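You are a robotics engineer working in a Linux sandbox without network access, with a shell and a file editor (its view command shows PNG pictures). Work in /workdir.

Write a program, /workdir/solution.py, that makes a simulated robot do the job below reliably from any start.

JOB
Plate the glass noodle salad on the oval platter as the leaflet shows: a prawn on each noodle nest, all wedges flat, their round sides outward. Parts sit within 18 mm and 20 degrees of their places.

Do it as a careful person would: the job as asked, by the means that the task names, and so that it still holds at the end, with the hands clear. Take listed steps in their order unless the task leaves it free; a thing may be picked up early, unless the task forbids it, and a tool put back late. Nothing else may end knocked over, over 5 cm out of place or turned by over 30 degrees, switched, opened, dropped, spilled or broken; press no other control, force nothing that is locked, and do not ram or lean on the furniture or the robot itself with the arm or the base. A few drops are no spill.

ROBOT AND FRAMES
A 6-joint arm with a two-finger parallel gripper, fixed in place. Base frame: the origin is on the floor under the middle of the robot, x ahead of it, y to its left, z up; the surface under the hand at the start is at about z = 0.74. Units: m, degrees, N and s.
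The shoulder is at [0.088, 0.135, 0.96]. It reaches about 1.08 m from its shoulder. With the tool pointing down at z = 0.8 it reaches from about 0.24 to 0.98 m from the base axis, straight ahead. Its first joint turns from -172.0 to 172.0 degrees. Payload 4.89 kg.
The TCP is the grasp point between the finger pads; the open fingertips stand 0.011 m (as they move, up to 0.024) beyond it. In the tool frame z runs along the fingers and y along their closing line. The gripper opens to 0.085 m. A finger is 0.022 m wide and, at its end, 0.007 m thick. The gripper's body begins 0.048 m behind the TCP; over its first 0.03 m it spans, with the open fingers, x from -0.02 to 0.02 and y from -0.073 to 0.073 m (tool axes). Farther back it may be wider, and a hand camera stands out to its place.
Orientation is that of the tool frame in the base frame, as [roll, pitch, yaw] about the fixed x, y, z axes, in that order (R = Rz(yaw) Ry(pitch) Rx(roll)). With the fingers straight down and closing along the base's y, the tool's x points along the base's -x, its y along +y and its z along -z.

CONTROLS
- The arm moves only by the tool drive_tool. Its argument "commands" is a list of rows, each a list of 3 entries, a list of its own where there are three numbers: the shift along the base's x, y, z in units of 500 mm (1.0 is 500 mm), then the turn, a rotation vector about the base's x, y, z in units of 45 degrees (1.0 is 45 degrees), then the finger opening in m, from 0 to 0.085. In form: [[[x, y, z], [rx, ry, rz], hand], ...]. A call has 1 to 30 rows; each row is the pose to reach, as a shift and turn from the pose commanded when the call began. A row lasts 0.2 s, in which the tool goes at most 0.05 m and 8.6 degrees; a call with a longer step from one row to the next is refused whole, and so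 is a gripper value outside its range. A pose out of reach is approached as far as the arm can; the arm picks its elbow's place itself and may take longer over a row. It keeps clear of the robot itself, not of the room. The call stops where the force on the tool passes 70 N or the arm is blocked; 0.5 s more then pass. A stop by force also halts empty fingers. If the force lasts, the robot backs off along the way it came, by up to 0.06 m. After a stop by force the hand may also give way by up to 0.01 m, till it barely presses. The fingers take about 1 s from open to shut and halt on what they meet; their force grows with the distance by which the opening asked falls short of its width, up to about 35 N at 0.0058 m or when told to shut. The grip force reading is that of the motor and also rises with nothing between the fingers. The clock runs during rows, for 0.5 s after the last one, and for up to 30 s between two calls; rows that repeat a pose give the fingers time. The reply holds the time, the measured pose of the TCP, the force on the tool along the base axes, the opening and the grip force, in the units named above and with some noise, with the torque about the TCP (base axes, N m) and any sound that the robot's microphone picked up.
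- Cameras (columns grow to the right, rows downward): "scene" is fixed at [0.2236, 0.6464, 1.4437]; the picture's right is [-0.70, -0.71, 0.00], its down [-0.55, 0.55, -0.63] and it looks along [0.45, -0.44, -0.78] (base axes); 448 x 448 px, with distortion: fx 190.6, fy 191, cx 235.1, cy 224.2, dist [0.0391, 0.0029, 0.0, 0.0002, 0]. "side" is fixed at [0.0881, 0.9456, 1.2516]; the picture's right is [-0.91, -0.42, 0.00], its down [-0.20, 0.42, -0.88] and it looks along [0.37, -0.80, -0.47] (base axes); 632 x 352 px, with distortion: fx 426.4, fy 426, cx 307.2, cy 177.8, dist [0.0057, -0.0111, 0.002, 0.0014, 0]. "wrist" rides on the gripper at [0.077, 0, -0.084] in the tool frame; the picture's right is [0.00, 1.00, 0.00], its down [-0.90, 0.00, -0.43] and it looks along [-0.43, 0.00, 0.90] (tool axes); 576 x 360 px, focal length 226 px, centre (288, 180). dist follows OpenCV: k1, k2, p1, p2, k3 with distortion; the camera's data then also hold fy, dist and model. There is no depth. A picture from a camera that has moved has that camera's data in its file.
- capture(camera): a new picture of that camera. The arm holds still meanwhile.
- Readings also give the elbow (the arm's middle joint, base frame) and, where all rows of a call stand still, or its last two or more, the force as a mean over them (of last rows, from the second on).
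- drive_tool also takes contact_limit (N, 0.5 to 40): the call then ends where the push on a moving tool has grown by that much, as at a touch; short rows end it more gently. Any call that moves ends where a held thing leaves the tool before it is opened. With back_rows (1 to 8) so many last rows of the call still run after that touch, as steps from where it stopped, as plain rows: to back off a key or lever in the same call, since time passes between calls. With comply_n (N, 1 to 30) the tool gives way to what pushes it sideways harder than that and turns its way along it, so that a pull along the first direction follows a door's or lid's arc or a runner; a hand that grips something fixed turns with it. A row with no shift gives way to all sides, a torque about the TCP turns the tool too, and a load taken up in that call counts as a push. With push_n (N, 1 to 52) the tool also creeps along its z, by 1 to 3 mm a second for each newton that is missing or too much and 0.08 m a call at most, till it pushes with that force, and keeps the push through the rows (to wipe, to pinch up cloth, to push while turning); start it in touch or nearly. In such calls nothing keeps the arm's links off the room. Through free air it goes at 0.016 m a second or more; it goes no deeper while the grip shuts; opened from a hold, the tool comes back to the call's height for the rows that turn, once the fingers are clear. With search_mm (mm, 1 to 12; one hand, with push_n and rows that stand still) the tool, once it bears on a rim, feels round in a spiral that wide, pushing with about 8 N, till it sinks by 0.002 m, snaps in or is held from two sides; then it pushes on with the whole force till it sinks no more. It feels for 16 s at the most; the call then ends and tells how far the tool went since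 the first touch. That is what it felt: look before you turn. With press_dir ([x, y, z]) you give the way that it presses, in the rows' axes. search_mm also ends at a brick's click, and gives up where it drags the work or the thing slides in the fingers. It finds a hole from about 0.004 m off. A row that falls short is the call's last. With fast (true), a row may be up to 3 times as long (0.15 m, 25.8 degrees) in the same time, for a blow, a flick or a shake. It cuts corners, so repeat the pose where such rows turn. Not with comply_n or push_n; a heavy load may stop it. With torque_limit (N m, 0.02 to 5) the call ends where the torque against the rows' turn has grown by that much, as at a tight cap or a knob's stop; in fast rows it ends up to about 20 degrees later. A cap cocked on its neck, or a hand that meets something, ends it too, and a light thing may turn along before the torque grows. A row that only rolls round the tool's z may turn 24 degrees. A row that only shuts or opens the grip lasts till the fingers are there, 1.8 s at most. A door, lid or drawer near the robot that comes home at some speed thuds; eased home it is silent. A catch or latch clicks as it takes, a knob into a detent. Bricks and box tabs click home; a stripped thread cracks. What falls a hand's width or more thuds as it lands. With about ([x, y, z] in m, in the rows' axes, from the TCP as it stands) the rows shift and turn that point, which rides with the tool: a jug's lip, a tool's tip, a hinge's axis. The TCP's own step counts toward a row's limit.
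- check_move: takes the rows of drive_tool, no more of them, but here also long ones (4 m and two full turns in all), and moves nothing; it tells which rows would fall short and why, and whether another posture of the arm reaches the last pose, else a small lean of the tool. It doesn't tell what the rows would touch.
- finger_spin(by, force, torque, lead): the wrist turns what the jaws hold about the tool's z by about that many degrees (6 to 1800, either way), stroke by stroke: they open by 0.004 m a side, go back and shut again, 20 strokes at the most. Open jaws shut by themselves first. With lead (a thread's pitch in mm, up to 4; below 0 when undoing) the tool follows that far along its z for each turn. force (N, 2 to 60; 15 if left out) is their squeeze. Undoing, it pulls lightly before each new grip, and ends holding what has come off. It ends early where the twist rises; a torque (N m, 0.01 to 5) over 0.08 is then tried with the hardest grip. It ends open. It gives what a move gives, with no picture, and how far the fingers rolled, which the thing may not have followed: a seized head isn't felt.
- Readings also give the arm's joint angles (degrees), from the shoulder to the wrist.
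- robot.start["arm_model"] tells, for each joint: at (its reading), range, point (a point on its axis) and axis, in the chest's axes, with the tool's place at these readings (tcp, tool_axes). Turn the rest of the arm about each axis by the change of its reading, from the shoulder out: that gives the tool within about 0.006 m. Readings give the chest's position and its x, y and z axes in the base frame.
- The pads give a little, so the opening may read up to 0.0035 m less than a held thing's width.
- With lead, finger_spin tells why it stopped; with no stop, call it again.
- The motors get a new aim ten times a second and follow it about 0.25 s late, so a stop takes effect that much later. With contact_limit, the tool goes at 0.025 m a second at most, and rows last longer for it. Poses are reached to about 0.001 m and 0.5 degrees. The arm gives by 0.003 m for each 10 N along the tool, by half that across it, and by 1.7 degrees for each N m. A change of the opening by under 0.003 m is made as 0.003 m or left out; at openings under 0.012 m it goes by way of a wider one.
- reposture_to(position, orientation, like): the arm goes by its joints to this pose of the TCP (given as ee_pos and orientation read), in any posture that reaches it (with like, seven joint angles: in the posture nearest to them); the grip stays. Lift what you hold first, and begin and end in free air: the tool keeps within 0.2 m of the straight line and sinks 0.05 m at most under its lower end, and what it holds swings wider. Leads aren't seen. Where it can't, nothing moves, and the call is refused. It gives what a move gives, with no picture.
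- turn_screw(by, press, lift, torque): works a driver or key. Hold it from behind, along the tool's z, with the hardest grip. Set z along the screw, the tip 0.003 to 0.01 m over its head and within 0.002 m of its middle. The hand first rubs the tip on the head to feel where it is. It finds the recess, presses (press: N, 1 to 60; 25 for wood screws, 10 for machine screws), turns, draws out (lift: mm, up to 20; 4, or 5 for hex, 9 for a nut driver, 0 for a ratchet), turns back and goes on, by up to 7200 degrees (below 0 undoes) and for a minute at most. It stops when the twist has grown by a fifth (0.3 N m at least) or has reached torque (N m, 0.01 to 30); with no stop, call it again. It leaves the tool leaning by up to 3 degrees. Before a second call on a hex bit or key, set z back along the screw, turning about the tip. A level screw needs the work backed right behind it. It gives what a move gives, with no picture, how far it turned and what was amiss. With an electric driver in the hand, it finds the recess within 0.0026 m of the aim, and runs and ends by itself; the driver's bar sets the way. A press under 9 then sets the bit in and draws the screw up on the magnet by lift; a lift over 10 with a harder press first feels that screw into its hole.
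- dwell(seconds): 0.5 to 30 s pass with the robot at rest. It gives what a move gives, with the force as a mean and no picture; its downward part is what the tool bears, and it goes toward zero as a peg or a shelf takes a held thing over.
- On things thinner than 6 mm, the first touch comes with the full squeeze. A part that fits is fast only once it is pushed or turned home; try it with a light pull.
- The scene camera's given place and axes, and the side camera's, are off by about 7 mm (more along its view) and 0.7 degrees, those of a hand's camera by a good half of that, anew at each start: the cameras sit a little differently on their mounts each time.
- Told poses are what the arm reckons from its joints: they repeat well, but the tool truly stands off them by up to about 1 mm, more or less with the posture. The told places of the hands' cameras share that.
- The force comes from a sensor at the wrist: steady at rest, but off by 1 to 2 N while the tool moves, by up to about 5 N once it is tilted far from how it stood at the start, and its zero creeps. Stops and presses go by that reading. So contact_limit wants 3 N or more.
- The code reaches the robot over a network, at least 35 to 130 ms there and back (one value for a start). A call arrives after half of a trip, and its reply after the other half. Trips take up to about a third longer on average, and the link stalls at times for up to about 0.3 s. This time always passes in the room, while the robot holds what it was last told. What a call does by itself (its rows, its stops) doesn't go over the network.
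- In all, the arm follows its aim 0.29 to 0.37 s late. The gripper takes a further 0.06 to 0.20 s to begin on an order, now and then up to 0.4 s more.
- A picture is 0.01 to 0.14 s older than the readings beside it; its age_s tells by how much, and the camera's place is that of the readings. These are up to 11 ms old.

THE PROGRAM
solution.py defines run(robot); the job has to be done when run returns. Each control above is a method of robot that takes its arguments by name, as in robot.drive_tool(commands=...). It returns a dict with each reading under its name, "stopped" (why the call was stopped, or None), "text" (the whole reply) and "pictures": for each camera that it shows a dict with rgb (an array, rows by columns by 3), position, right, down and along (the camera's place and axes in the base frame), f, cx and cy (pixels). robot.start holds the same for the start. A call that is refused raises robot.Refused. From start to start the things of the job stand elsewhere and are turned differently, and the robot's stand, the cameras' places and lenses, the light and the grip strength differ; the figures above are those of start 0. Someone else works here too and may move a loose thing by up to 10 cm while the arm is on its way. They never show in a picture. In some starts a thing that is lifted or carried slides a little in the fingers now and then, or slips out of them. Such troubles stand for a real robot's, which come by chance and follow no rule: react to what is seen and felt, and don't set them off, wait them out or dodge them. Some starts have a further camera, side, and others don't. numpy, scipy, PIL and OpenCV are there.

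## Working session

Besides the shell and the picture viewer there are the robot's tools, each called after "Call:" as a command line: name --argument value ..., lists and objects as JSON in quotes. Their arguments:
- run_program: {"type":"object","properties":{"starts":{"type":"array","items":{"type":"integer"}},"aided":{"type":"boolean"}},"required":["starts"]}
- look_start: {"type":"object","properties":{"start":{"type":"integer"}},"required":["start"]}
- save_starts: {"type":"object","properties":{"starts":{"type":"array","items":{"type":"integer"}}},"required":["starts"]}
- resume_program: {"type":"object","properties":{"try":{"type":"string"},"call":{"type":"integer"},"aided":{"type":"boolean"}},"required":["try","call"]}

Start 0 reads:
time: 0.0
ee_pos: [0.5689, 0.0326, 1.0619]
orientation: [180.0, 0.0, -180.0]
force: [0.0, 0.0, 0.0]
moment: [0.0, 0.0, 0.0]
finger_gap: 0.0851
grip_force: 0.1
joint angles: [-11.6, 1.2, 0.0, 100.8, 101.9, 90.0, -11.6]
elbow: [0.0701, 0.005, 1.385]
chest position: [0.0, -0.0001, 0.9599]
chest axes: [[1.0, 0.0004, 0.0], [-0.0004, 1.0, 0.0], [0.0, 0.0, 1.0]]
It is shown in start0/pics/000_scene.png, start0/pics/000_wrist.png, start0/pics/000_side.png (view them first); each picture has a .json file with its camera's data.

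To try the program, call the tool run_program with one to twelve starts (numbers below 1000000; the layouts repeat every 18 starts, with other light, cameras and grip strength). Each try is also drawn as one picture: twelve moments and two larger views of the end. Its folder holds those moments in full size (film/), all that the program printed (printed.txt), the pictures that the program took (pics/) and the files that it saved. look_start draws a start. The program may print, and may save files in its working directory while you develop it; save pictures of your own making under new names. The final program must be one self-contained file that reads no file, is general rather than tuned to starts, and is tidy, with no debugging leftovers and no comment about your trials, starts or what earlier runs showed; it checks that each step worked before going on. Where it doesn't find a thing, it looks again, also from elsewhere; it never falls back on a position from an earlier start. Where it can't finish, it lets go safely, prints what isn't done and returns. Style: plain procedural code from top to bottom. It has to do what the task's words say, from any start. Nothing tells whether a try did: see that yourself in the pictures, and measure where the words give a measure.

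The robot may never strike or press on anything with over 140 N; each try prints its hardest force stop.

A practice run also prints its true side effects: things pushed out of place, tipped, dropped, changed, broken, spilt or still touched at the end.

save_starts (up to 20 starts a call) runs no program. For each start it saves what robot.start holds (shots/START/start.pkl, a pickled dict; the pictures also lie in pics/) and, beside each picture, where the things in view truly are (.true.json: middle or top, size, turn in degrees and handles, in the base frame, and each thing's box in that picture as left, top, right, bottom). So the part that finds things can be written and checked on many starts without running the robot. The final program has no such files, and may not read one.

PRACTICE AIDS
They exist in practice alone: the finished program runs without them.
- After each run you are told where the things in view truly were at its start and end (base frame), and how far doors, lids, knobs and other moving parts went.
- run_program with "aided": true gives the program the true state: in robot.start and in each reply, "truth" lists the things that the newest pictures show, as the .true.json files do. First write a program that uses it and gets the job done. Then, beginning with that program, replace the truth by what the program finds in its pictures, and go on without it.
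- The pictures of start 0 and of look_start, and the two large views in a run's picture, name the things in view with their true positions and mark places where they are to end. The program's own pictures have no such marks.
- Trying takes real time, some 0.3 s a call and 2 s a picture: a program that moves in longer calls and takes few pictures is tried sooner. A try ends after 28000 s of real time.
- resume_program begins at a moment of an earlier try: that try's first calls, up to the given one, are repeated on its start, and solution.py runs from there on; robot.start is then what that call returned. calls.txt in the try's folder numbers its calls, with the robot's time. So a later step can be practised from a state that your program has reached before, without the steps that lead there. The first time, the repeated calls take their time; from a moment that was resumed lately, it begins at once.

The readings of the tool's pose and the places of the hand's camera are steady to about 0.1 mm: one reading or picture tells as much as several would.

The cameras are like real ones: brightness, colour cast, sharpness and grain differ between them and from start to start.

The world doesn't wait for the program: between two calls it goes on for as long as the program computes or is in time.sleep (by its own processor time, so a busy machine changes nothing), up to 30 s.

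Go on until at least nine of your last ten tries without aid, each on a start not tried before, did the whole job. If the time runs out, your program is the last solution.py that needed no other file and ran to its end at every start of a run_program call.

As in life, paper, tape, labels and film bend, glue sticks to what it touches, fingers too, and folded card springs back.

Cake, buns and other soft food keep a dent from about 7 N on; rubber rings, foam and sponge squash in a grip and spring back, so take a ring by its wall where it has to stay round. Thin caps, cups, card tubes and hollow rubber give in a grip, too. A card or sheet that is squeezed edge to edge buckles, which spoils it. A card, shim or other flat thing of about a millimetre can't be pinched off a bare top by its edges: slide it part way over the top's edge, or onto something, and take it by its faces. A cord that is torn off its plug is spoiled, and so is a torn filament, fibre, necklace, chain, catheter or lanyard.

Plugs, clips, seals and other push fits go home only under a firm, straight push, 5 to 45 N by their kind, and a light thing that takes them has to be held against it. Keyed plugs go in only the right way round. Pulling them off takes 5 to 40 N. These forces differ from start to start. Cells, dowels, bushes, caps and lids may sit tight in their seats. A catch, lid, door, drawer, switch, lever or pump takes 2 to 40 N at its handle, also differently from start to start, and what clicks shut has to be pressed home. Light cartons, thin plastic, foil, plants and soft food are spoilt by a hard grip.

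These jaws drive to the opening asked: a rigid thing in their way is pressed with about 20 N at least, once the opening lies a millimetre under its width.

```bash
cd /workdir; ls -laR . | head -50; for f in start0/pics/*.json; do echo $f; cat $f; echo; done; nproc; python3 -V
```

```text
.:
total 16
drwxr-xr-x  4 agent agent 4096 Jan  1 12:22 .
drwxr-xr-x 22 root  root  4096 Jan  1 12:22 ..
drwxr-xr-x  2 agent agent 4096 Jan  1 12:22 pics
drwxr-xr-x  3 agent agent 4096 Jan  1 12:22 start0

./pics:
total 8
drwxr-xr-x 2 agent agent 4096 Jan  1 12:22 .
drwxr-xr-x 4 agent agent 4096 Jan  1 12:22 ..

./start0:
total 12
drwxr-xr-x 3 agent agent 4096 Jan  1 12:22 .
drwxr-xr-x 4 agent agent 4096 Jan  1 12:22 ..
drwxr-xr-x 2 agent agent 4096 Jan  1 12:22 pics

./start0/pics:
total 968
drwxr-xr-x 2 agent agent   4096 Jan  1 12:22 .
drwxr-xr-x 3 agent agent   4096 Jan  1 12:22 ..
-rw-r--r-- 1 agent agent    273 Jan  1  1970 000_scene.json
-rw-r--r-- 1 agent agent 308064 Jan  1  1970 000_scene.png
-rw-r--r-- 1 agent agent    276 Jan  1  1970 000_side.json
-rw-r--r-- 1 agent agent 351553 Jan  1  1970 000_side.png
-rw-r--r-- 1 agent agent    192 Jan  1  1970 000_wrist.json
-rw-r--r-- 1 agent agent 305966 Jan  1  1970 000_wrist.png
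start0/pics/000_scene.json
{"position": [0.2236, 0.6464, 1.4437], "right": [-0.7036, -0.7106, 0.0], "down": [-0.5525, 0.5471, -0.6288], "along": [0.4468, -0.4424, -0.7776], "f": 190.6, "cx": 235.1, "cy": 224.2, "fy": 191.0, "dist": [0.0391, 0.0029, 0.0, 0.0002, 0], "model": "radial", "age_s": 0.108}
start0/pics/000_side.json
{"position": [0.0881, 0.9456, 1.2516], "right": [-0.9056, -0.4241, 0.0], "down": [-0.1984, 0.4235, -0.8839], "along": [0.3749, -0.8005, -0.4677], "f": 426.4, "cx": 307.2, "cy": 177.8, "fy": 426.0, "dist": [0.0057, -0.0111, 0.002, 0.0014, 0], "model": "radial", "age_s": 0.085}
start0/pics/000_wrist.json
{"position": [0.4931, 0.0318, 1.1458], "right": [-0.0031, 1.0, 0.0], "down": [0.9023, 0.0028, 0.4311], "along": [0.4311, 0.0014, -0.9023], "f": 226.1, "cx": 288.0, "cy": 180.0, "age_s": 0.098}
2
Python 3.13.15
```

View /workdir/start0/pics/000_scene.png

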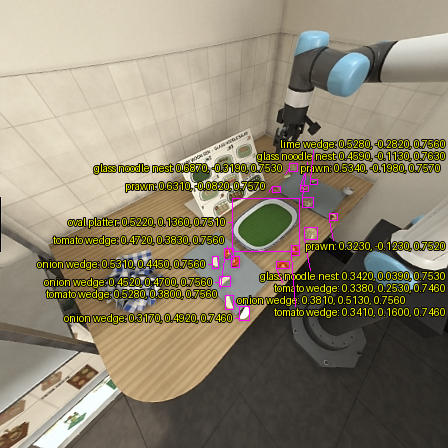

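View /workdir/start0/pics/000_wrist.png

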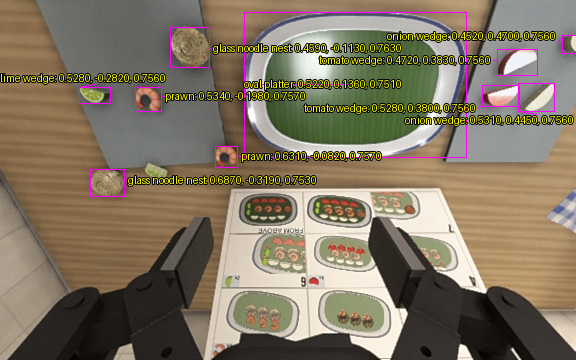

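View /workdir/start0/pics/000_side.png

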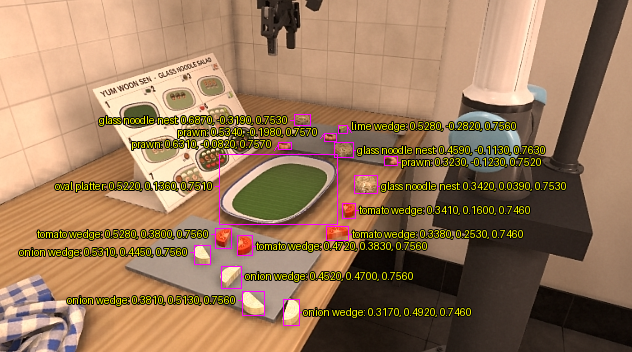

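Call:
save_starts --starts '[0,1,2,3,4,5,6,7,8,9,10,11,12,13,14,15,16,17]'

```text
shots/0: start.pkl, pics/000_scene.true.json, pics/000_wrist.true.json, pics/000_side.true.json
shots/1: start.pkl, pics/000_scene.true.json, pics/000_wrist.true.json, pics/000_side.true.json
shots/2: start.pkl, pics/000_scene.true.json, pics/000_wrist.true.json, pics/000_side.true.json
shots/3: start.pkl, pics/000_scene.true.json, pics/000_wrist.true.json, pics/000_side.true.json
shots/4: start.pkl, pics/000_scene.true.json, pics/000_wrist.true.json, pics/000_side.true.json
shots/5: start.pkl, pics/000_scene.true.json, pics/000_wrist.true.json, pics/000_side.true.json
shots/6: start.pkl, pics/000_scene.true.json, pics/000_wrist.true.json, pics/000_side.true.json
shots/7: start.pkl, pics/000_scene.true.json, pics/000_wrist.true.json, pics/000_side.true.json
shots/8: start.pkl, pics/000_scene.true.json, pics/000_wrist.true.json, pics/000_side.true.json
shots/9: start.pkl, pics/000_scene.true.json, pics/000_wrist.true.json, pics/000_side.true.json
shots/10: start.pkl, pics/000_scene.true.json, pics/000_wrist.true.json, pics/000_side.true.json
shots/11: start.pkl, pics/000_scene.true.json, pics/000_wrist.true.json, pics/000_side.true.json
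shots/12: start.pkl, pics/000_scene.true.json, pics/000_wrist.true.json, pics/000_side.true.json
shots/13: start.pkl, pics/000_scene.true.json, pics/000_wrist.true.json, pics/000_side.true.json
shots/14: start.pkl, pics/000_scene.true.json, pics/000_wrist.true.json, pics/000_side.true.json
shots/15: start.pkl, pics/000_scene.true.json, pics/000_wrist.true.json, pics/000_side.true.json
shots/16: start.pkl, pics/000_scene.true.json, pics/000_wrist.true.json, pics/000_side.true.json
shots/17: start.pkl, pics/000_scene.true.json, pics/000_wrist.true.json, pics/000_side.true.json
```

```bash
cd /workdir; ls shots/0 shots/0/pics; cat shots/0/pics/000_scene.true.json; echo; python3 -c "
import pickle
d=pickle.load(open('shots/0/start.pkl','rb'))
for k,v in d.items():
    if k=='pictures':
        for c,p in v.items(): print(c,{a:(b if a!='rgb' else b.shape) for a,b in p.items()})
    else: print(k,v)
"; pip list 2>/dev/null
```

```text
shots/0:
pics
start.pkl

shots/0/pics:
000_scene.json
000_scene.png
000_scene.true.json
000_side.json
000_side.png
000_side.true.json
000_wrist.json
000_wrist.png
000_wrist.true.json
{"time_s": 0.0, "things": [{"name": "oval platter", "centre": [0.522, 0.136, 0.751], "size": [0.346, 0.216, 0.022], "yaw": -90.0, "tilt": 0, "foot_top_z": [0.74, 0.762], "box": [232, 198, 299, 251]}, {"name": "glass noodle nest", "centre": [0.342, 0.039, 0.753], "size": [0.052, 0.051, 0.026], "yaw": 121.0, "tilt": 0, "foot_top_z": [0.74, 0.766], "box": [304, 227, 317, 239]}, {"name": "prawn", "centre": [0.631, -0.082, 0.757], "size": [0.039, 0.039, 0.013], "yaw": 17.0, "tilt": 0, "foot_top_z": [0.75, 0.763], "box": [272, 186, 280, 192]}, {"name": "glass noodle nest", "centre": [0.459, -0.113, 0.763], "size": [0.052, 0.051, 0.026], "yaw": 34.0, "tilt": 0, "foot_top_z":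 [0.75, 0.776], "box": [302, 197, 313, 207]}, {"name": "prawn", "centre": [0.534, -0.198, 0.757], "size": [0.039, 0.039, 0.013], "yaw": -6.0, "tilt": 0, "foot_top_z": [0.75, 0.763], "box": [300, 185, 308, 191]}, {"name": "glass noodle nest", "centre": [0.687, -0.319, 0.753], "size": [0.052, 0.051, 0.026], "yaw": -42.0, "tilt": 0, "foot_top_z": [0.74, 0.766], "box": [289, 163, 297, 171]}, {"name": "prawn", "centre": [0.323, -0.123, 0.752], "size": [0.039, 0.039, 0.013], "yaw": 87.0, "tilt": 21, "foot_top_z": [0.738, 0.766], "box": [329, 213, 337, 220]}, {"name": "tomato wedge", "centre": [0.338, 0.253, 0.746], "size": [0.046, 0.025, 0.013], "yaw": -136.0, "tilt": 0, "foot_top_z": [0.74, 0.753], "box": [276, 261, 289, 268]}, {"name": "onion wedge", "centre": [0.381, 0.513, 0.756], "size": [0.046, 0.021, 0.013], "yaw": -24.0, "tilt": 0, "foot_top_z": [0.75, 0.763], "box": [225, 295, 233, 309]}, {"name": "tomato wedge", "centre": [0.472, 0.383, 0.756], "size": [0.046, 0.025, 0.013], "yaw": 117.0, "tilt": 0, "foot_top_z": [0.75, 0.763], "box": [231, 256, 239, 267]}, {"name": "onion wedge", "centre": [0.452, 0.47, 0.756], "size": [0.046, 0.021, 0.013], "yaw": -90.0, "tilt": 0, "foot_top_z": [0.75, 0.763], "box": [219, 276, 230, 286]}, {"name": "tomato wedge", "centre": [0.528, 0.38, 0.756], "size": [0.046, 0.025, 0.013], "yaw": -73.0, "tilt": 0, "foot_top_z": [0.75, 0.763], "box": [224, 248, 233, 259]}, {"name": "onion wedge", "centre": [0.531, 0.445, 0.756], "size": [0.046, 0.021, 0.013], "yaw": -34.0, "tilt": 0, "foot_top_z": [0.75, 0.763], "box": [212, 256, 218, 268]}, {"name": "tomato wedge", "centre": [0.341, 0.16, 0.746], "size": [0.046, 0.025, 0.013], "yaw": 120.0, "tilt": 0, "foot_top_z": [0.74, 0.753], "box": [291, 245, 299, 255]}, {"name": "onion wedge", "centre": [0.317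, 0.492, 0.746], "size": [0.046, 0.021, 0.013], "yaw": 104.0, "tilt": 0, "foot_top_z": [0.74, 0.753], "box": [239, 306, 249, 320]}, {"name": "lime wedge", "centre": [0.528, -0.282, 0.756], "size": [0.038, 0.019, 0.013], "yaw": -103.0, "tilt": 0, "foot_top_z": [0.75, 0.763], "box": [310, 179, 317, 184]}]}
stopped None
text time: 0.0
ee_pos: [0.5689, 0.0326, 1.0619]
orientation: [180.0, 0.0, -180.0]
force: [0.0, 0.0, 0.0]
moment: [0.0, 0.0, 0.0]
finger_gap: 0.0851
grip_force: 0.1
joint angles: [-11.6, 1.2, 0.0, 100.8, 101.9, 90.0, -11.6]
elbow: [0.0701, 0.005, 1.385]
chest position: [0.0, -0.0001, 0.9599]
chest axes: [[1.0, 0.0004, 0.0], [-0.0004, 1.0, 0.0], [0.0, 0.0, 1.0]]
time 0.0
ee_pos [0.5689, 0.0326, 1.0619]
orientation [180.0, 0.0, -180.0]
force [0.0, 0.0, 0.0]
moment [0.0, 0.0, 0.0]
finger_gap 0.0851
grip_force 0.1
joint angles [-11.6, 1.2, 0.0, 100.8, 101.9, 90.0, -11.6]
elbow [0.0701, 0.005, 1.385]
chest position [0.0, -0.0001, 0.9599]
chest axes [[1.0, 0.0004, 0.0], [-0.0004, 1.0, 0.0], [0.0, 0.0, 1.0]]
scene {'position': array([0.2236, 0.6464, 1.4437]), 'right': array([-0.7036, -0.7106,  0.    ]), 'down': array([-0.5525,  0.5471, -0.6288]), 'along': array([ 0.4468, -0.4424, -0.7776]), 'f': 190.6, 'cx': 235.1, 'cy': 224.2, 'fy': 191.0, 'dist': array([0.0391, 0.0029, 0.    , 0.0002, 0.    ]), 'model': 'radial', 'age_s': 0.108, 'rgb': (448, 448, 3)}
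wrist {'position': array([0.4931, 0.0318, 1.1458]), 'right': array([-0.0031,  1.    ,  0.    ]), 'down': array([0.9023, 0.0028, 0.4311]), 'along': array([ 0.4311,  0.0014, -0.9023]), 'f': 226.1, 'cx': 288.0, 'cy': 180.0, 'age_s': 0.098, 'rgb': (360, 576, 3)}
side {'position': array([0.0881, 0.9456, 1.2516]), 'right': array([-0.9056, -0.4241,  0.    ]), 'down': array([-0.1984,  0.4235, -0.8839]), 'along': array([ 0.3749, -0.8005, -0.4677]), 'f': 426.4, 'cx': 307.2, 'cy': 177.8, 'fy': 426.0, 'dist': array([ 0.0057, -0.0111,  0.002 ,  0.0014,  0.    ]), 'model': 'radial', 'age_s': 0.085, 'rgb': (352, 632, 3)}
arm_model {'at': [-11.61, 1.16, 0.0, 100.77, 101.94, 90.0, -11.62], 'range': [[-170.0, 170.0], [-95.0, 112.0], [0.0, 0.0], [2.0, 164.0], [-66.0, 273.0], [-170.0, 170.0], [-175.0, 175.0]], 'point': [[0.06, 0.0, 0.0], [0.0878, 0.1352, 0.0], [0.0878, 0.1352, 0.0], [0.0698, 0.0051, 0.4249], [0.4455, -0.072, 0.3439], [0.4711, 0.0524, 0.3439], [0.569, 0.0322, 0.2439]], 'axis': [[0.0, 0.0, 1.0], [0.2012, 0.9796, 0.0], [0.0, 0.0, 0.0], [0.2012, 0.9796, 0.0], [-0.2012, -0.9796, 0.0], [-0.9796, 0.2012, -0.0002], [0.0001, -0.0001, -1.0]], 'slides': [False, False, False, False, False, False, False], 'tcp': [0.5691, 0.0322, 0.1019], 'tool_axes': [[-1.0, -0.0002, -0.0001], [-0.0002, 1.0, -0.0001], [0.0001, -0.0001, -1.0]]}
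```

```bash
cd /workdir; cat > tools_mont.py <<'E'
import pickle,cv2,numpy as np,sys
def mont(ims,n):
    h=max(i.shape[0] for i in ims);w=max(i.shape[1] for i in ims)
    r=(len(ims)+n-1)//n
    o=np.zeros((r*h,n*w,3),np.uint8)
    for k,i in enumerate(ims):
        o[k//n*h:k//n*h+i.shape[0],k%n*w:k%n*w+i.shape[1]]=i
    return o
if __name__=='__main__':
  for cam in ['wrist','side','scene']:
    ims=[]
    for s in range(18):
        d=pickle.load(open(f'shots/{s}/start.pkl','rb'))
        if cam in d['pictures']:
            im=d['pictures'][cam]['rgb'][:,:,::-1].copy()
            cv2.putText(im,str(s),(5,20),0,0.7,(0,255,255),2)
            ims.append(im)
    cv2.imwrite(f'pics/m_{cam}_a.png',mont(ims[:9],3))
    cv2.imwrite(f'pics/m_{cam}_b.png',mont(ims[9:],3))
E
python3 tools_mont.py
python3 -c "
import json,pickle,collections
for s in range(18):
    d=pickle.load(open(f'shots/{s}/start.pkl','rb'))
    T={}
    for c in ['scene','wrist','side']:
        for t in json.load(open(f'shots/{s}/pics/000_{c}.true.json'))['things']:
            T[(t['name'],tuple(t['centre']))]=t
    print(s,d['ee_pos'],d['orientation'],dict(collections.Counter(k[0] for k in T)))
    for k,t in T.items():
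        if k[0]=='oval platter' or t['tilt']>0: print('    ',t)
    print('   sizes',set((t['name'],tuple(t['size'])) for t in T.values()))
"

```

```text
0 [0.5689, 0.0326, 1.0619] [180.0, 0.0, -180.0] {'oval platter': 1, 'glass noodle nest': 3, 'prawn': 3, 'tomato wedge': 4, 'onion wedge': 4, 'lime wedge': 1}
     {'name': 'oval platter', 'centre': [0.522, 0.136, 0.751], 'size': [0.346, 0.216, 0.022], 'yaw': -90.0, 'tilt': 0, 'foot_top_z': [0.74, 0.762], 'box': [219, 154, 337, 224]}
     {'name': 'prawn', 'centre': [0.323, -0.123, 0.752], 'size': [0.039, 0.039, 0.013], 'yaw': 87.0, 'tilt': 21, 'foot_top_z': [0.738, 0.766], 'box': [384, 156, 397, 165]}
   sizes {('prawn', (0.039, 0.039, 0.013)), ('lime wedge', (0.038, 0.019, 0.013)), ('tomato wedge', (0.046, 0.025, 0.013)), ('onion wedge', (0.046, 0.021, 0.013)), ('oval platter', (0.346, 0.216, 0.022)), ('glass noodle nest', (0.052, 0.051, 0.026))}
1 [-0.008, 0.4753, 1.0291] [180.0, 0.0, -180.0] {'oval platter': 1, 'glass noodle nest': 3, 'prawn': 3, 'tomato wedge': 4, 'onion wedge': 4, 'lime wedge': 1}
     {'name': 'oval platter', 'centre': [0.36, 0.506, 0.751], 'size': [0.346, 0.216, 0.022], 'yaw': -43.0, 'tilt': 0, 'foot_top_z': [0.74, 0.762], 'box': [236, 147, 352, 207]}
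   sizes {('prawn', (0.039, 0.039, 0.013)), ('lime wedge', (0.038, 0.019, 0.013)), ('tomato wedge', (0.046, 0.025, 0.013)), ('onion wedge', (0.046, 0.021, 0.013)), ('oval platter', (0.346, 0.216, 0.022)), ('glass noodle nest', (0.052, 0.051, 0.026))}
2 [0.3225, 0.3513, 0.9869] [180.0, 0.0, 179.9] {'oval platter': 1, 'glass noodle nest': 3, 'prawn': 3, 'tomato wedge': 4, 'onion wedge': 4, 'lime wedge': 1}
     {'name': 'oval platter', 'centre': [0.515, 0.084, 0.751], 'size': [0.346, 0.216, 0.022], 'yaw': -86.0, 'tilt': 0, 'foot_top_z': [0.74, 0.762], 'box': [262, 175, 391, 242]}
     {'name': 'prawn', 'centre': [0.657, -0.144, 0.752], 'size': [0.039, 0.039, 0.013], 'yaw': 90.0, 'tilt': 22, 'foot_top_z': [0.739, 0.766], 'box': [317, 161, 332, 170]}
   sizes {('prawn', (0.039, 0.039, 0.013)), ('lime wedge', (0.038, 0.019, 0.013)), ('tomato wedge', (0.046, 0.025, 0.013)), ('onion wedge', (0.046, 0.021, 0.013)), ('oval platter', (0.346, 0.216, 0.022)), ('glass noodle nest', (0.052, 0.051, 0.026))}
3 [0.482, -0.3259, 1.0443] [-180.0, 0.0, -180.0] {'oval platter': 1, 'glass noodle nest': 3, 'prawn': 3, 'tomato wedge': 4, 'onion wedge': 4, 'lime wedge': 1}
     {'name': 'oval platter', 'centre': [0.46, 0.026, 0.751], 'size': [0.346, 0.216, 0.022], 'yaw': -16.0, 'tilt': 0, 'foot_top_z': [0.74, 0.762], 'box': [216, 152, 357, 208]}
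   sizes {('prawn', (0.039, 0.039, 0.013)), ('lime wedge', (0.038, 0.019, 0.013)), ('tomato wedge', (0.046, 0.025, 0.013)), ('onion wedge', (0.046, 0.021, 0.013)), ('oval platter', (0.346, 0.216, 0.022)), ('glass noodle nest', (0.052, 0.051, 0.026))}
4 [0.3056, 0.3406, 0.9784] [180.0, 0.0, -180.0] {'oval platter': 1, 'glass noodle nest': 3, 'prawn': 3, 'tomato wedge': 4, 'onion wedge': 4, 'lime wedge': 1}
     {'name': 'oval platter', 'centre': [0.413, 0.453, 0.751], 'size': [0.346, 0.216, 0.022], 'yaw': -42.0, 'tilt': 0, 'foot_top_z': [0.74, 0.762], 'box': [211, 169, 329, 235]}
     {'name': 'glass noodle nest', 'centre': [0.805, 0.267, 0.76], 'size': [0.052, 0.051, 0.026], 'yaw': -143.0, 'tilt': 17, 'foot_top_z': [0.738, 0.781], 'box': [266, 136, 283, 149]}
   sizes {('prawn', (0.039, 0.039, 0.013)), ('lime wedge', (0.038, 0.019, 0.013)), ('tomato wedge', (0.046, 0.025, 0.013)), ('onion wedge', (0.046, 0.021, 0.013)), ('oval platter', (0.346, 0.216, 0.022)), ('glass noodle nest', (0.052, 0.051, 0.026))}
5 [0.4782, -0.0731, 1.0235] [-179.9, 0.1, -179.8] {'oval platter': 1, 'glass noodle nest': 3, 'prawn': 3, 'tomato wedge': 4, 'onion wedge': 4, 'lime wedge': 1}
     {'name': 'oval platter', 'centre': [0.549, 0.031, 0.751], 'size': [0.346, 0.216, 0.022], 'yaw': -88.0, 'tilt': 0, 'foot_top_z': [0.74, 0.762], 'box': [240, 164, 326, 220]}
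   sizes {('prawn', (0.039, 0.039, 0.013)), ('lime wedge', (0.038, 0.019, 0.013)), ('tomato wedge', (0.046, 0.025, 0.013)), ('onion wedge', (0.046, 0.021, 0.013)), ('oval platter', (0.346, 0.216, 0.022)), ('glass noodle nest', (0.052, 0.051, 0.026))}
6 [0.4169, -0.1682, 1.0698] [-179.9, 0.0, -179.9] {'oval platter': 1, 'glass noodle nest': 3, 'prawn': 3, 'tomato wedge': 4, 'onion wedge': 4, 'lime wedge': 1}
     {'name': 'oval platter', 'centre': [0.498, 0.105, 0.751], 'size': [0.346, 0.216, 0.022], 'yaw': -174.0, 'tilt': 0, 'foot_top_z': [0.74, 0.762], 'box': [274, 172, 433, 234]}
     {'name': 'prawn', 'centre': [0.35, -0.081, 0.753], 'size': [0.039, 0.039, 0.013], 'yaw': 155.0, 'tilt': 26, 'foot_top_z': [0.736, 0.771], 'box': [443, 184, 461, 199]}
     {'name': 'tomato wedge', 'centre': [0.634, 0.528, 0.754], 'size': [0.046, 0.025, 0.013], 'yaw': -116.0, 'tilt': 18, 'foot_top_z': [0.74, 0.769], 'box': [130, 249, 159, 270]}
     {'name': 'onion wedge', 'centre': [0.661, 0.453, 0.753], 'size': [0.046, 0.021, 0.013], 'yaw': 161.0, 'tilt': 14, 'foot_top_z': [0.74, 0.765], 'box': [162, 231, 178, 245]}
   sizes {('prawn', (0.039, 0.039, 0.013)), ('lime wedge', (0.038, 0.019, 0.013)), ('tomato wedge', (0.046, 0.025, 0.013)), ('onion wedge', (0.046, 0.021, 0.013)), ('oval platter', (0.346, 0.216, 0.022)), ('glass noodle nest', (0.052, 0.051, 0.026))}
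7 [0.4494, -0.033, 1.0007] [-180.0, 0.1, -180.0] {'oval platter': 1, 'glass noodle nest': 3, 'prawn': 3, 'tomato wedge': 4, 'onion wedge': 4, 'lime wedge': 1}
     {'name': 'oval platter', 'centre': [0.57, 0.126, 0.751], 'size': [0.346, 0.216, 0.022], 'yaw': -94.0, 'tilt': 0, 'foot_top_z': [0.74, 0.762], 'box': [227, 156, 334, 220]}
     {'name': 'tomato wedge', 'centre': [0.373, 0.442, 0.751], 'size': [0.046, 0.025, 0.013], 'yaw': -77.0, 'tilt': 24, 'foot_top_z': [0.74, 0.762], 'box': [277, 268, 292, 288]}
   sizes {('prawn', (0.039, 0.039, 0.013)), ('lime wedge', (0.038, 0.019, 0.013)), ('tomato wedge', (0.046, 0.025, 0.013)), ('onion wedge', (0.046, 0.021, 0.013)), ('oval platter', (0.346, 0.216, 0.022)), ('glass noodle nest', (0.052, 0.051, 0.026))}
8 [0.3583, 0.4101, 1.0447] [-180.0, 0.0, -180.0] {'oval platter': 1, 'glass noodle nest': 3, 'prawn': 3, 'tomato wedge': 4, 'onion wedge': 4, 'lime wedge': 1}
     {'name': 'oval platter', 'centre': [0.545, 0.116, 0.751], 'size': [0.346, 0.216, 0.022], 'yaw': -91.0, 'tilt': 0, 'foot_top_z': [0.74, 0.762], 'box': [250, 165, 348, 215]}
     {'name': 'tomato wedge', 'centre': [0.655, 0.497, 0.754], 'size': [0.046, 0.025, 0.013], 'yaw': 7.0, 'tilt': 18, 'foot_top_z': [0.74, 0.767], 'box': [178, 229, 195, 239]}
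   sizes {('prawn', (0.039, 0.039, 0.013)), ('lime wedge', (0.038, 0.019, 0.013)), ('tomato wedge', (0.046, 0.025, 0.013)), ('onion wedge', (0.046, 0.021, 0.013)), ('oval platter', (0.346, 0.216, 0.022)), ('glass noodle nest', (0.052, 0.051, 0.026))}
9 [0.4422, 0.256, 1.0376] [-180.0, 0.0, -180.0] {'oval platter': 1, 'glass noodle nest': 3, 'prawn': 3, 'tomato wedge': 4, 'onion wedge': 4, 'lime wedge': 1}
     {'name': 'oval platter', 'centre': [0.373, 0.39, 0.751], 'size': [0.346, 0.216, 0.022], 'yaw': -45.0, 'tilt': 0, 'foot_top_z': [0.74, 0.762], 'box': [199, 161, 294, 217]}
   sizes {('prawn', (0.039, 0.039, 0.013)), ('lime wedge', (0.038, 0.019, 0.013)), ('tomato wedge', (0.046, 0.025, 0.013)), ('onion wedge', (0.046, 0.021, 0.013)), ('oval platter', (0.346, 0.216, 0.022)), ('glass noodle nest', (0.052, 0.051, 0.026))}
10 [0.5195, 0.2099, 0.9871] [180.0, 0.0, 180.0] {'oval platter': 1, 'glass noodle nest': 3, 'prawn': 3, 'tomato wedge': 4, 'onion wedge': 4, 'lime wedge': 1}
     {'name': 'oval platter', 'centre': [0.356, 0.611, 0.751], 'size': [0.346, 0.216, 0.022], 'yaw': -50.0, 'tilt': 0, 'foot_top_z': [0.74, 0.762], 'box': [237, 175, 380, 221]}
     {'name': 'onion wedge', 'centre': [-0.012, 0.684, 0.754], 'size': [0.046, 0.021, 0.013], 'yaw': 9.0, 'tilt': 18, 'foot_top_z': [0.74, 0.767], 'box': [212, 259, 228, 282]}
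   sizes {('prawn', (0.039, 0.039, 0.013)), ('lime wedge', (0.038, 0.019, 0.013)), ('tomato wedge', (0.046, 0.025, 0.013)), ('onion wedge', (0.046, 0.021, 0.013)), ('oval platter', (0.346, 0.216, 0.022)), ('glass noodle nest', (0.052, 0.051, 0.026))}
11 [0.072, 0.4701, 1.0774] [180.0, 0.0, -180.0] {'oval platter': 1, 'glass noodle nest': 3, 'prawn': 3, 'tomato wedge': 4, 'onion wedge': 4, 'lime wedge': 1}
     {'name': 'oval platter', 'centre': [0.407, 0.532, 0.751], 'size': [0.346, 0.216, 0.022], 'yaw': -43.0, 'tilt': 0, 'foot_top_z': [0.74, 0.762], 'box': [250, 181, 360, 222]}
     {'name': 'glass noodle nest', 'centre': [0.507, 0.149, 0.758], 'size': [0.052, 0.051, 0.026], 'yaw': 144.0, 'tilt': 14, 'foot_top_z': [0.739, 0.778], 'box': [421, 180, 438, 194]}
   sizes {('prawn', (0.039, 0.039, 0.013)), ('lime wedge', (0.038, 0.019, 0.013)), ('tomato wedge', (0.046, 0.025, 0.013)), ('onion wedge', (0.046, 0.021, 0.013)), ('oval platter', (0.346, 0.216, 0.022)), ('glass noodle nest', (0.052, 0.051, 0.026))}
12 [-0.0106, 0.605, 0.9908] [-180.0, 0.0, -179.9] {'oval platter': 1, 'glass noodle nest': 3, 'prawn': 3, 'tomato wedge': 4, 'onion wedge': 4, 'lime wedge': 1}
     {'name': 'oval platter', 'centre': [0.354, 0.449, 0.751], 'size': [0.346, 0.216, 0.022], 'yaw': -42.0, 'tilt': 0, 'foot_top_z': [0.74, 0.762], 'box': [236, 163, 356, 227]}
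     {'name': 'tomato wedge', 'centre': [0.063, 0.475, 0.755], 'size': [0.046, 0.025, 0.013], 'yaw': -15.0, 'tilt': 24, 'foot_top_z': [0.74, 0.771], 'box': [357, 241, 381, 267]}
   sizes {('prawn', (0.039, 0.039, 0.013)), ('lime wedge', (0.038, 0.019, 0.013)), ('tomato wedge', (0.046, 0.025, 0.013)), ('onion wedge', (0.046, 0.021, 0.013)), ('oval platter', (0.346, 0.216, 0.022)), ('glass noodle nest', (0.052, 0.051, 0.026))}
13 [0.5526, -0.2229, 0.9928] [-179.9, 0.1, -179.9] {'oval platter': 1, 'glass noodle nest': 3, 'prawn': 3, 'tomato wedge': 4, 'onion wedge': 4, 'lime wedge': 1}
     {'name': 'oval platter', 'centre': [0.509, 0.117, 0.751], 'size': [0.346, 0.216, 0.022], 'yaw': -89.0, 'tilt': 0, 'foot_top_z': [0.74, 0.762], 'box': [189, 157, 301, 225]}
   sizes {('prawn', (0.039, 0.039, 0.013)), ('lime wedge', (0.038, 0.019, 0.013)), ('tomato wedge', (0.046, 0.025, 0.013)), ('onion wedge', (0.046, 0.021, 0.013)), ('oval platter', (0.346, 0.216, 0.022)), ('glass noodle nest', (0.052, 0.051, 0.026))}
14 [0.3751, 0.2836, 1.0086] [-180.0, -0.1, -180.0] {'oval platter': 1, 'glass noodle nest': 3, 'prawn': 3, 'tomato wedge': 4, 'onion wedge': 4, 'lime wedge': 1}
     {'name': 'oval platter', 'centre': [0.494, 0.439, 0.751], 'size': [0.346, 0.216, 0.022], 'yaw': 135.0, 'tilt': 0, 'foot_top_z': [0.74, 0.762], 'box': [256, 171, 351, 217]}
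     {'name': 'glass noodle nest', 'centre': [0.524, 0.148, 0.759], 'size': [0.052, 0.051, 0.026], 'yaw': -21.0, 'tilt': 15, 'foot_top_z': [0.737, 0.78], 'box': [381, 170, 397, 184]}
     {'name': 'glass noodle nest', 'centre': [0.882, 0.278, 0.759], 'size': [0.052, 0.051, 0.026], 'yaw': -97.0, 'tilt': 16, 'foot_top_z': [0.737, 0.781], 'box': [307, 147, 321, 156]}
   sizes {('prawn', (0.039, 0.039, 0.013)), ('lime wedge', (0.038, 0.019, 0.013)), ('tomato wedge', (0.046, 0.025, 0.013)), ('onion wedge', (0.046, 0.021, 0.013)), ('oval platter', (0.346, 0.216, 0.022)), ('glass noodle nest', (0.052, 0.051, 0.026))}
15 [0.5149, -0.3304, 1.0484] [-180.0, 0.0, 180.0] {'oval platter': 1, 'glass noodle nest': 3, 'prawn': 3, 'tomato wedge': 4, 'onion wedge': 4, 'lime wedge': 1}
     {'name': 'oval platter', 'centre': [0.593, 0.071, 0.751], 'size': [0.346, 0.216, 0.022], 'yaw': 5.0, 'tilt': 0, 'foot_top_z': [0.74, 0.762], 'box': [231, 151, 370, 199]}
     {'name': 'glass noodle nest', 'centre': [0.418, -0.125, 0.759], 'size': [0.052, 0.051, 0.026], 'yaw': 167.0, 'tilt': 16, 'foot_top_z': [0.738, 0.78], 'box': [370, 140, 389, 156]}
     {'name': 'glass noodle nest', 'centre': [0.755, -0.332, 0.759], 'size': [0.052, 0.051, 0.026], 'yaw': 178.0, 'tilt': 16, 'foot_top_z': [0.736, 0.782], 'box': [279, 106, 295, 116]}
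     {'name': 'prawn', 'centre': [0.42, -0.207, 0.752], 'size': [0.039, 0.039, 0.013], 'yaw': 164.0, 'tilt': 20, 'foot_top_z': [0.737, 0.766], 'box': [376, 134, 388, 143]}
   sizes {('prawn', (0.039, 0.039, 0.013)), ('lime wedge', (0.038, 0.019, 0.013)), ('tomato wedge', (0.046, 0.025, 0.013)), ('onion wedge', (0.046, 0.021, 0.013)), ('oval platter', (0.346, 0.216, 0.022)), ('glass noodle nest', (0.052, 0.051, 0.026))}
16 [0.5527, 0.0926, 1.0079] [179.8, 0.0, 179.9] {'oval platter': 1, 'glass noodle nest': 3, 'prawn': 3, 'tomato wedge': 4, 'onion wedge': 4, 'lime wedge': 1}
     {'name': 'oval platter', 'centre': [0.431, 0.137, 0.751], 'size': [0.346, 0.216, 0.022], 'yaw': 149.0, 'tilt': 0, 'foot_top_z': [0.74, 0.762], 'box': [230, 161, 362, 226]}
     {'name': 'glass noodle nest', 'centre': [0.291, -0.331, 0.76], 'size': [0.052, 0.051, 0.026], 'yaw': -16.0, 'tilt': 18, 'foot_top_z': [0.737, 0.782], 'box': [379, 128, 396, 138]}
     {'name': 'prawn', 'centre': [0.396, -0.337, 0.751], 'size': [0.039, 0.039, 0.013], 'yaw': 101.0, 'tilt': 18, 'foot_top_z': [0.738, 0.765], 'box': [349, 130, 361, 134]}
   sizes {('prawn', (0.039, 0.039, 0.013)), ('lime wedge', (0.038, 0.019, 0.013)), ('tomato wedge', (0.046, 0.025, 0.013)), ('onion wedge', (0.046, 0.021, 0.013)), ('oval platter', (0.346, 0.216, 0.022)), ('glass noodle nest', (0.052, 0.051, 0.026))}
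17 [0.4188, 0.4776, 1.0415] [-180.0, 0.0, 180.0] {'oval platter': 1, 'glass noodle nest': 3, 'prawn': 3, 'tomato wedge': 4, 'onion wedge': 4, 'lime wedge': 1}
     {'name': 'oval platter', 'centre': [0.366, 0.478, 0.751], 'size': [0.346, 0.216, 0.022], 'yaw': -145.0, 'tilt': 0, 'foot_top_z': [0.74, 0.762], 'box': [239, 163, 373, 237]}
     {'name': 'glass noodle nest', 'centre': [0.778, 0.259, 0.76], 'size': [0.052, 0.051, 0.026], 'yaw': -147.0, 'tilt': 19, 'foot_top_z': [0.738, 0.782], 'box': [368, 124, 386, 137]}
     {'name': 'tomato wedge', 'centre': [0.249, 0.612, 0.751], 'size': [0.046, 0.025, 0.013], 'yaw': 152.0, 'tilt': 15, 'foot_top_z': [0.738, 0.764], 'box': [222, 218, 242, 232]}
     {'name': 'onion wedge', 'centre': [0.179, 0.856, 0.754], 'size': [0.046, 0.021, 0.013], 'yaw': -106.0, 'tilt': 21, 'foot_top_z': [0.74, 0.767], 'box': [86, 237, 111, 250]}
   sizes {('prawn', (0.039, 0.039, 0.013)), ('lime wedge', (0.038, 0.019, 0.013)), ('tomato wedge', (0.046, 0.025, 0.013)), ('onion wedge', (0.046, 0.021, 0.013)), ('oval platter', (0.346, 0.216, 0.022)), ('glass noodle nest', (0.052, 0.051, 0.026))}
```

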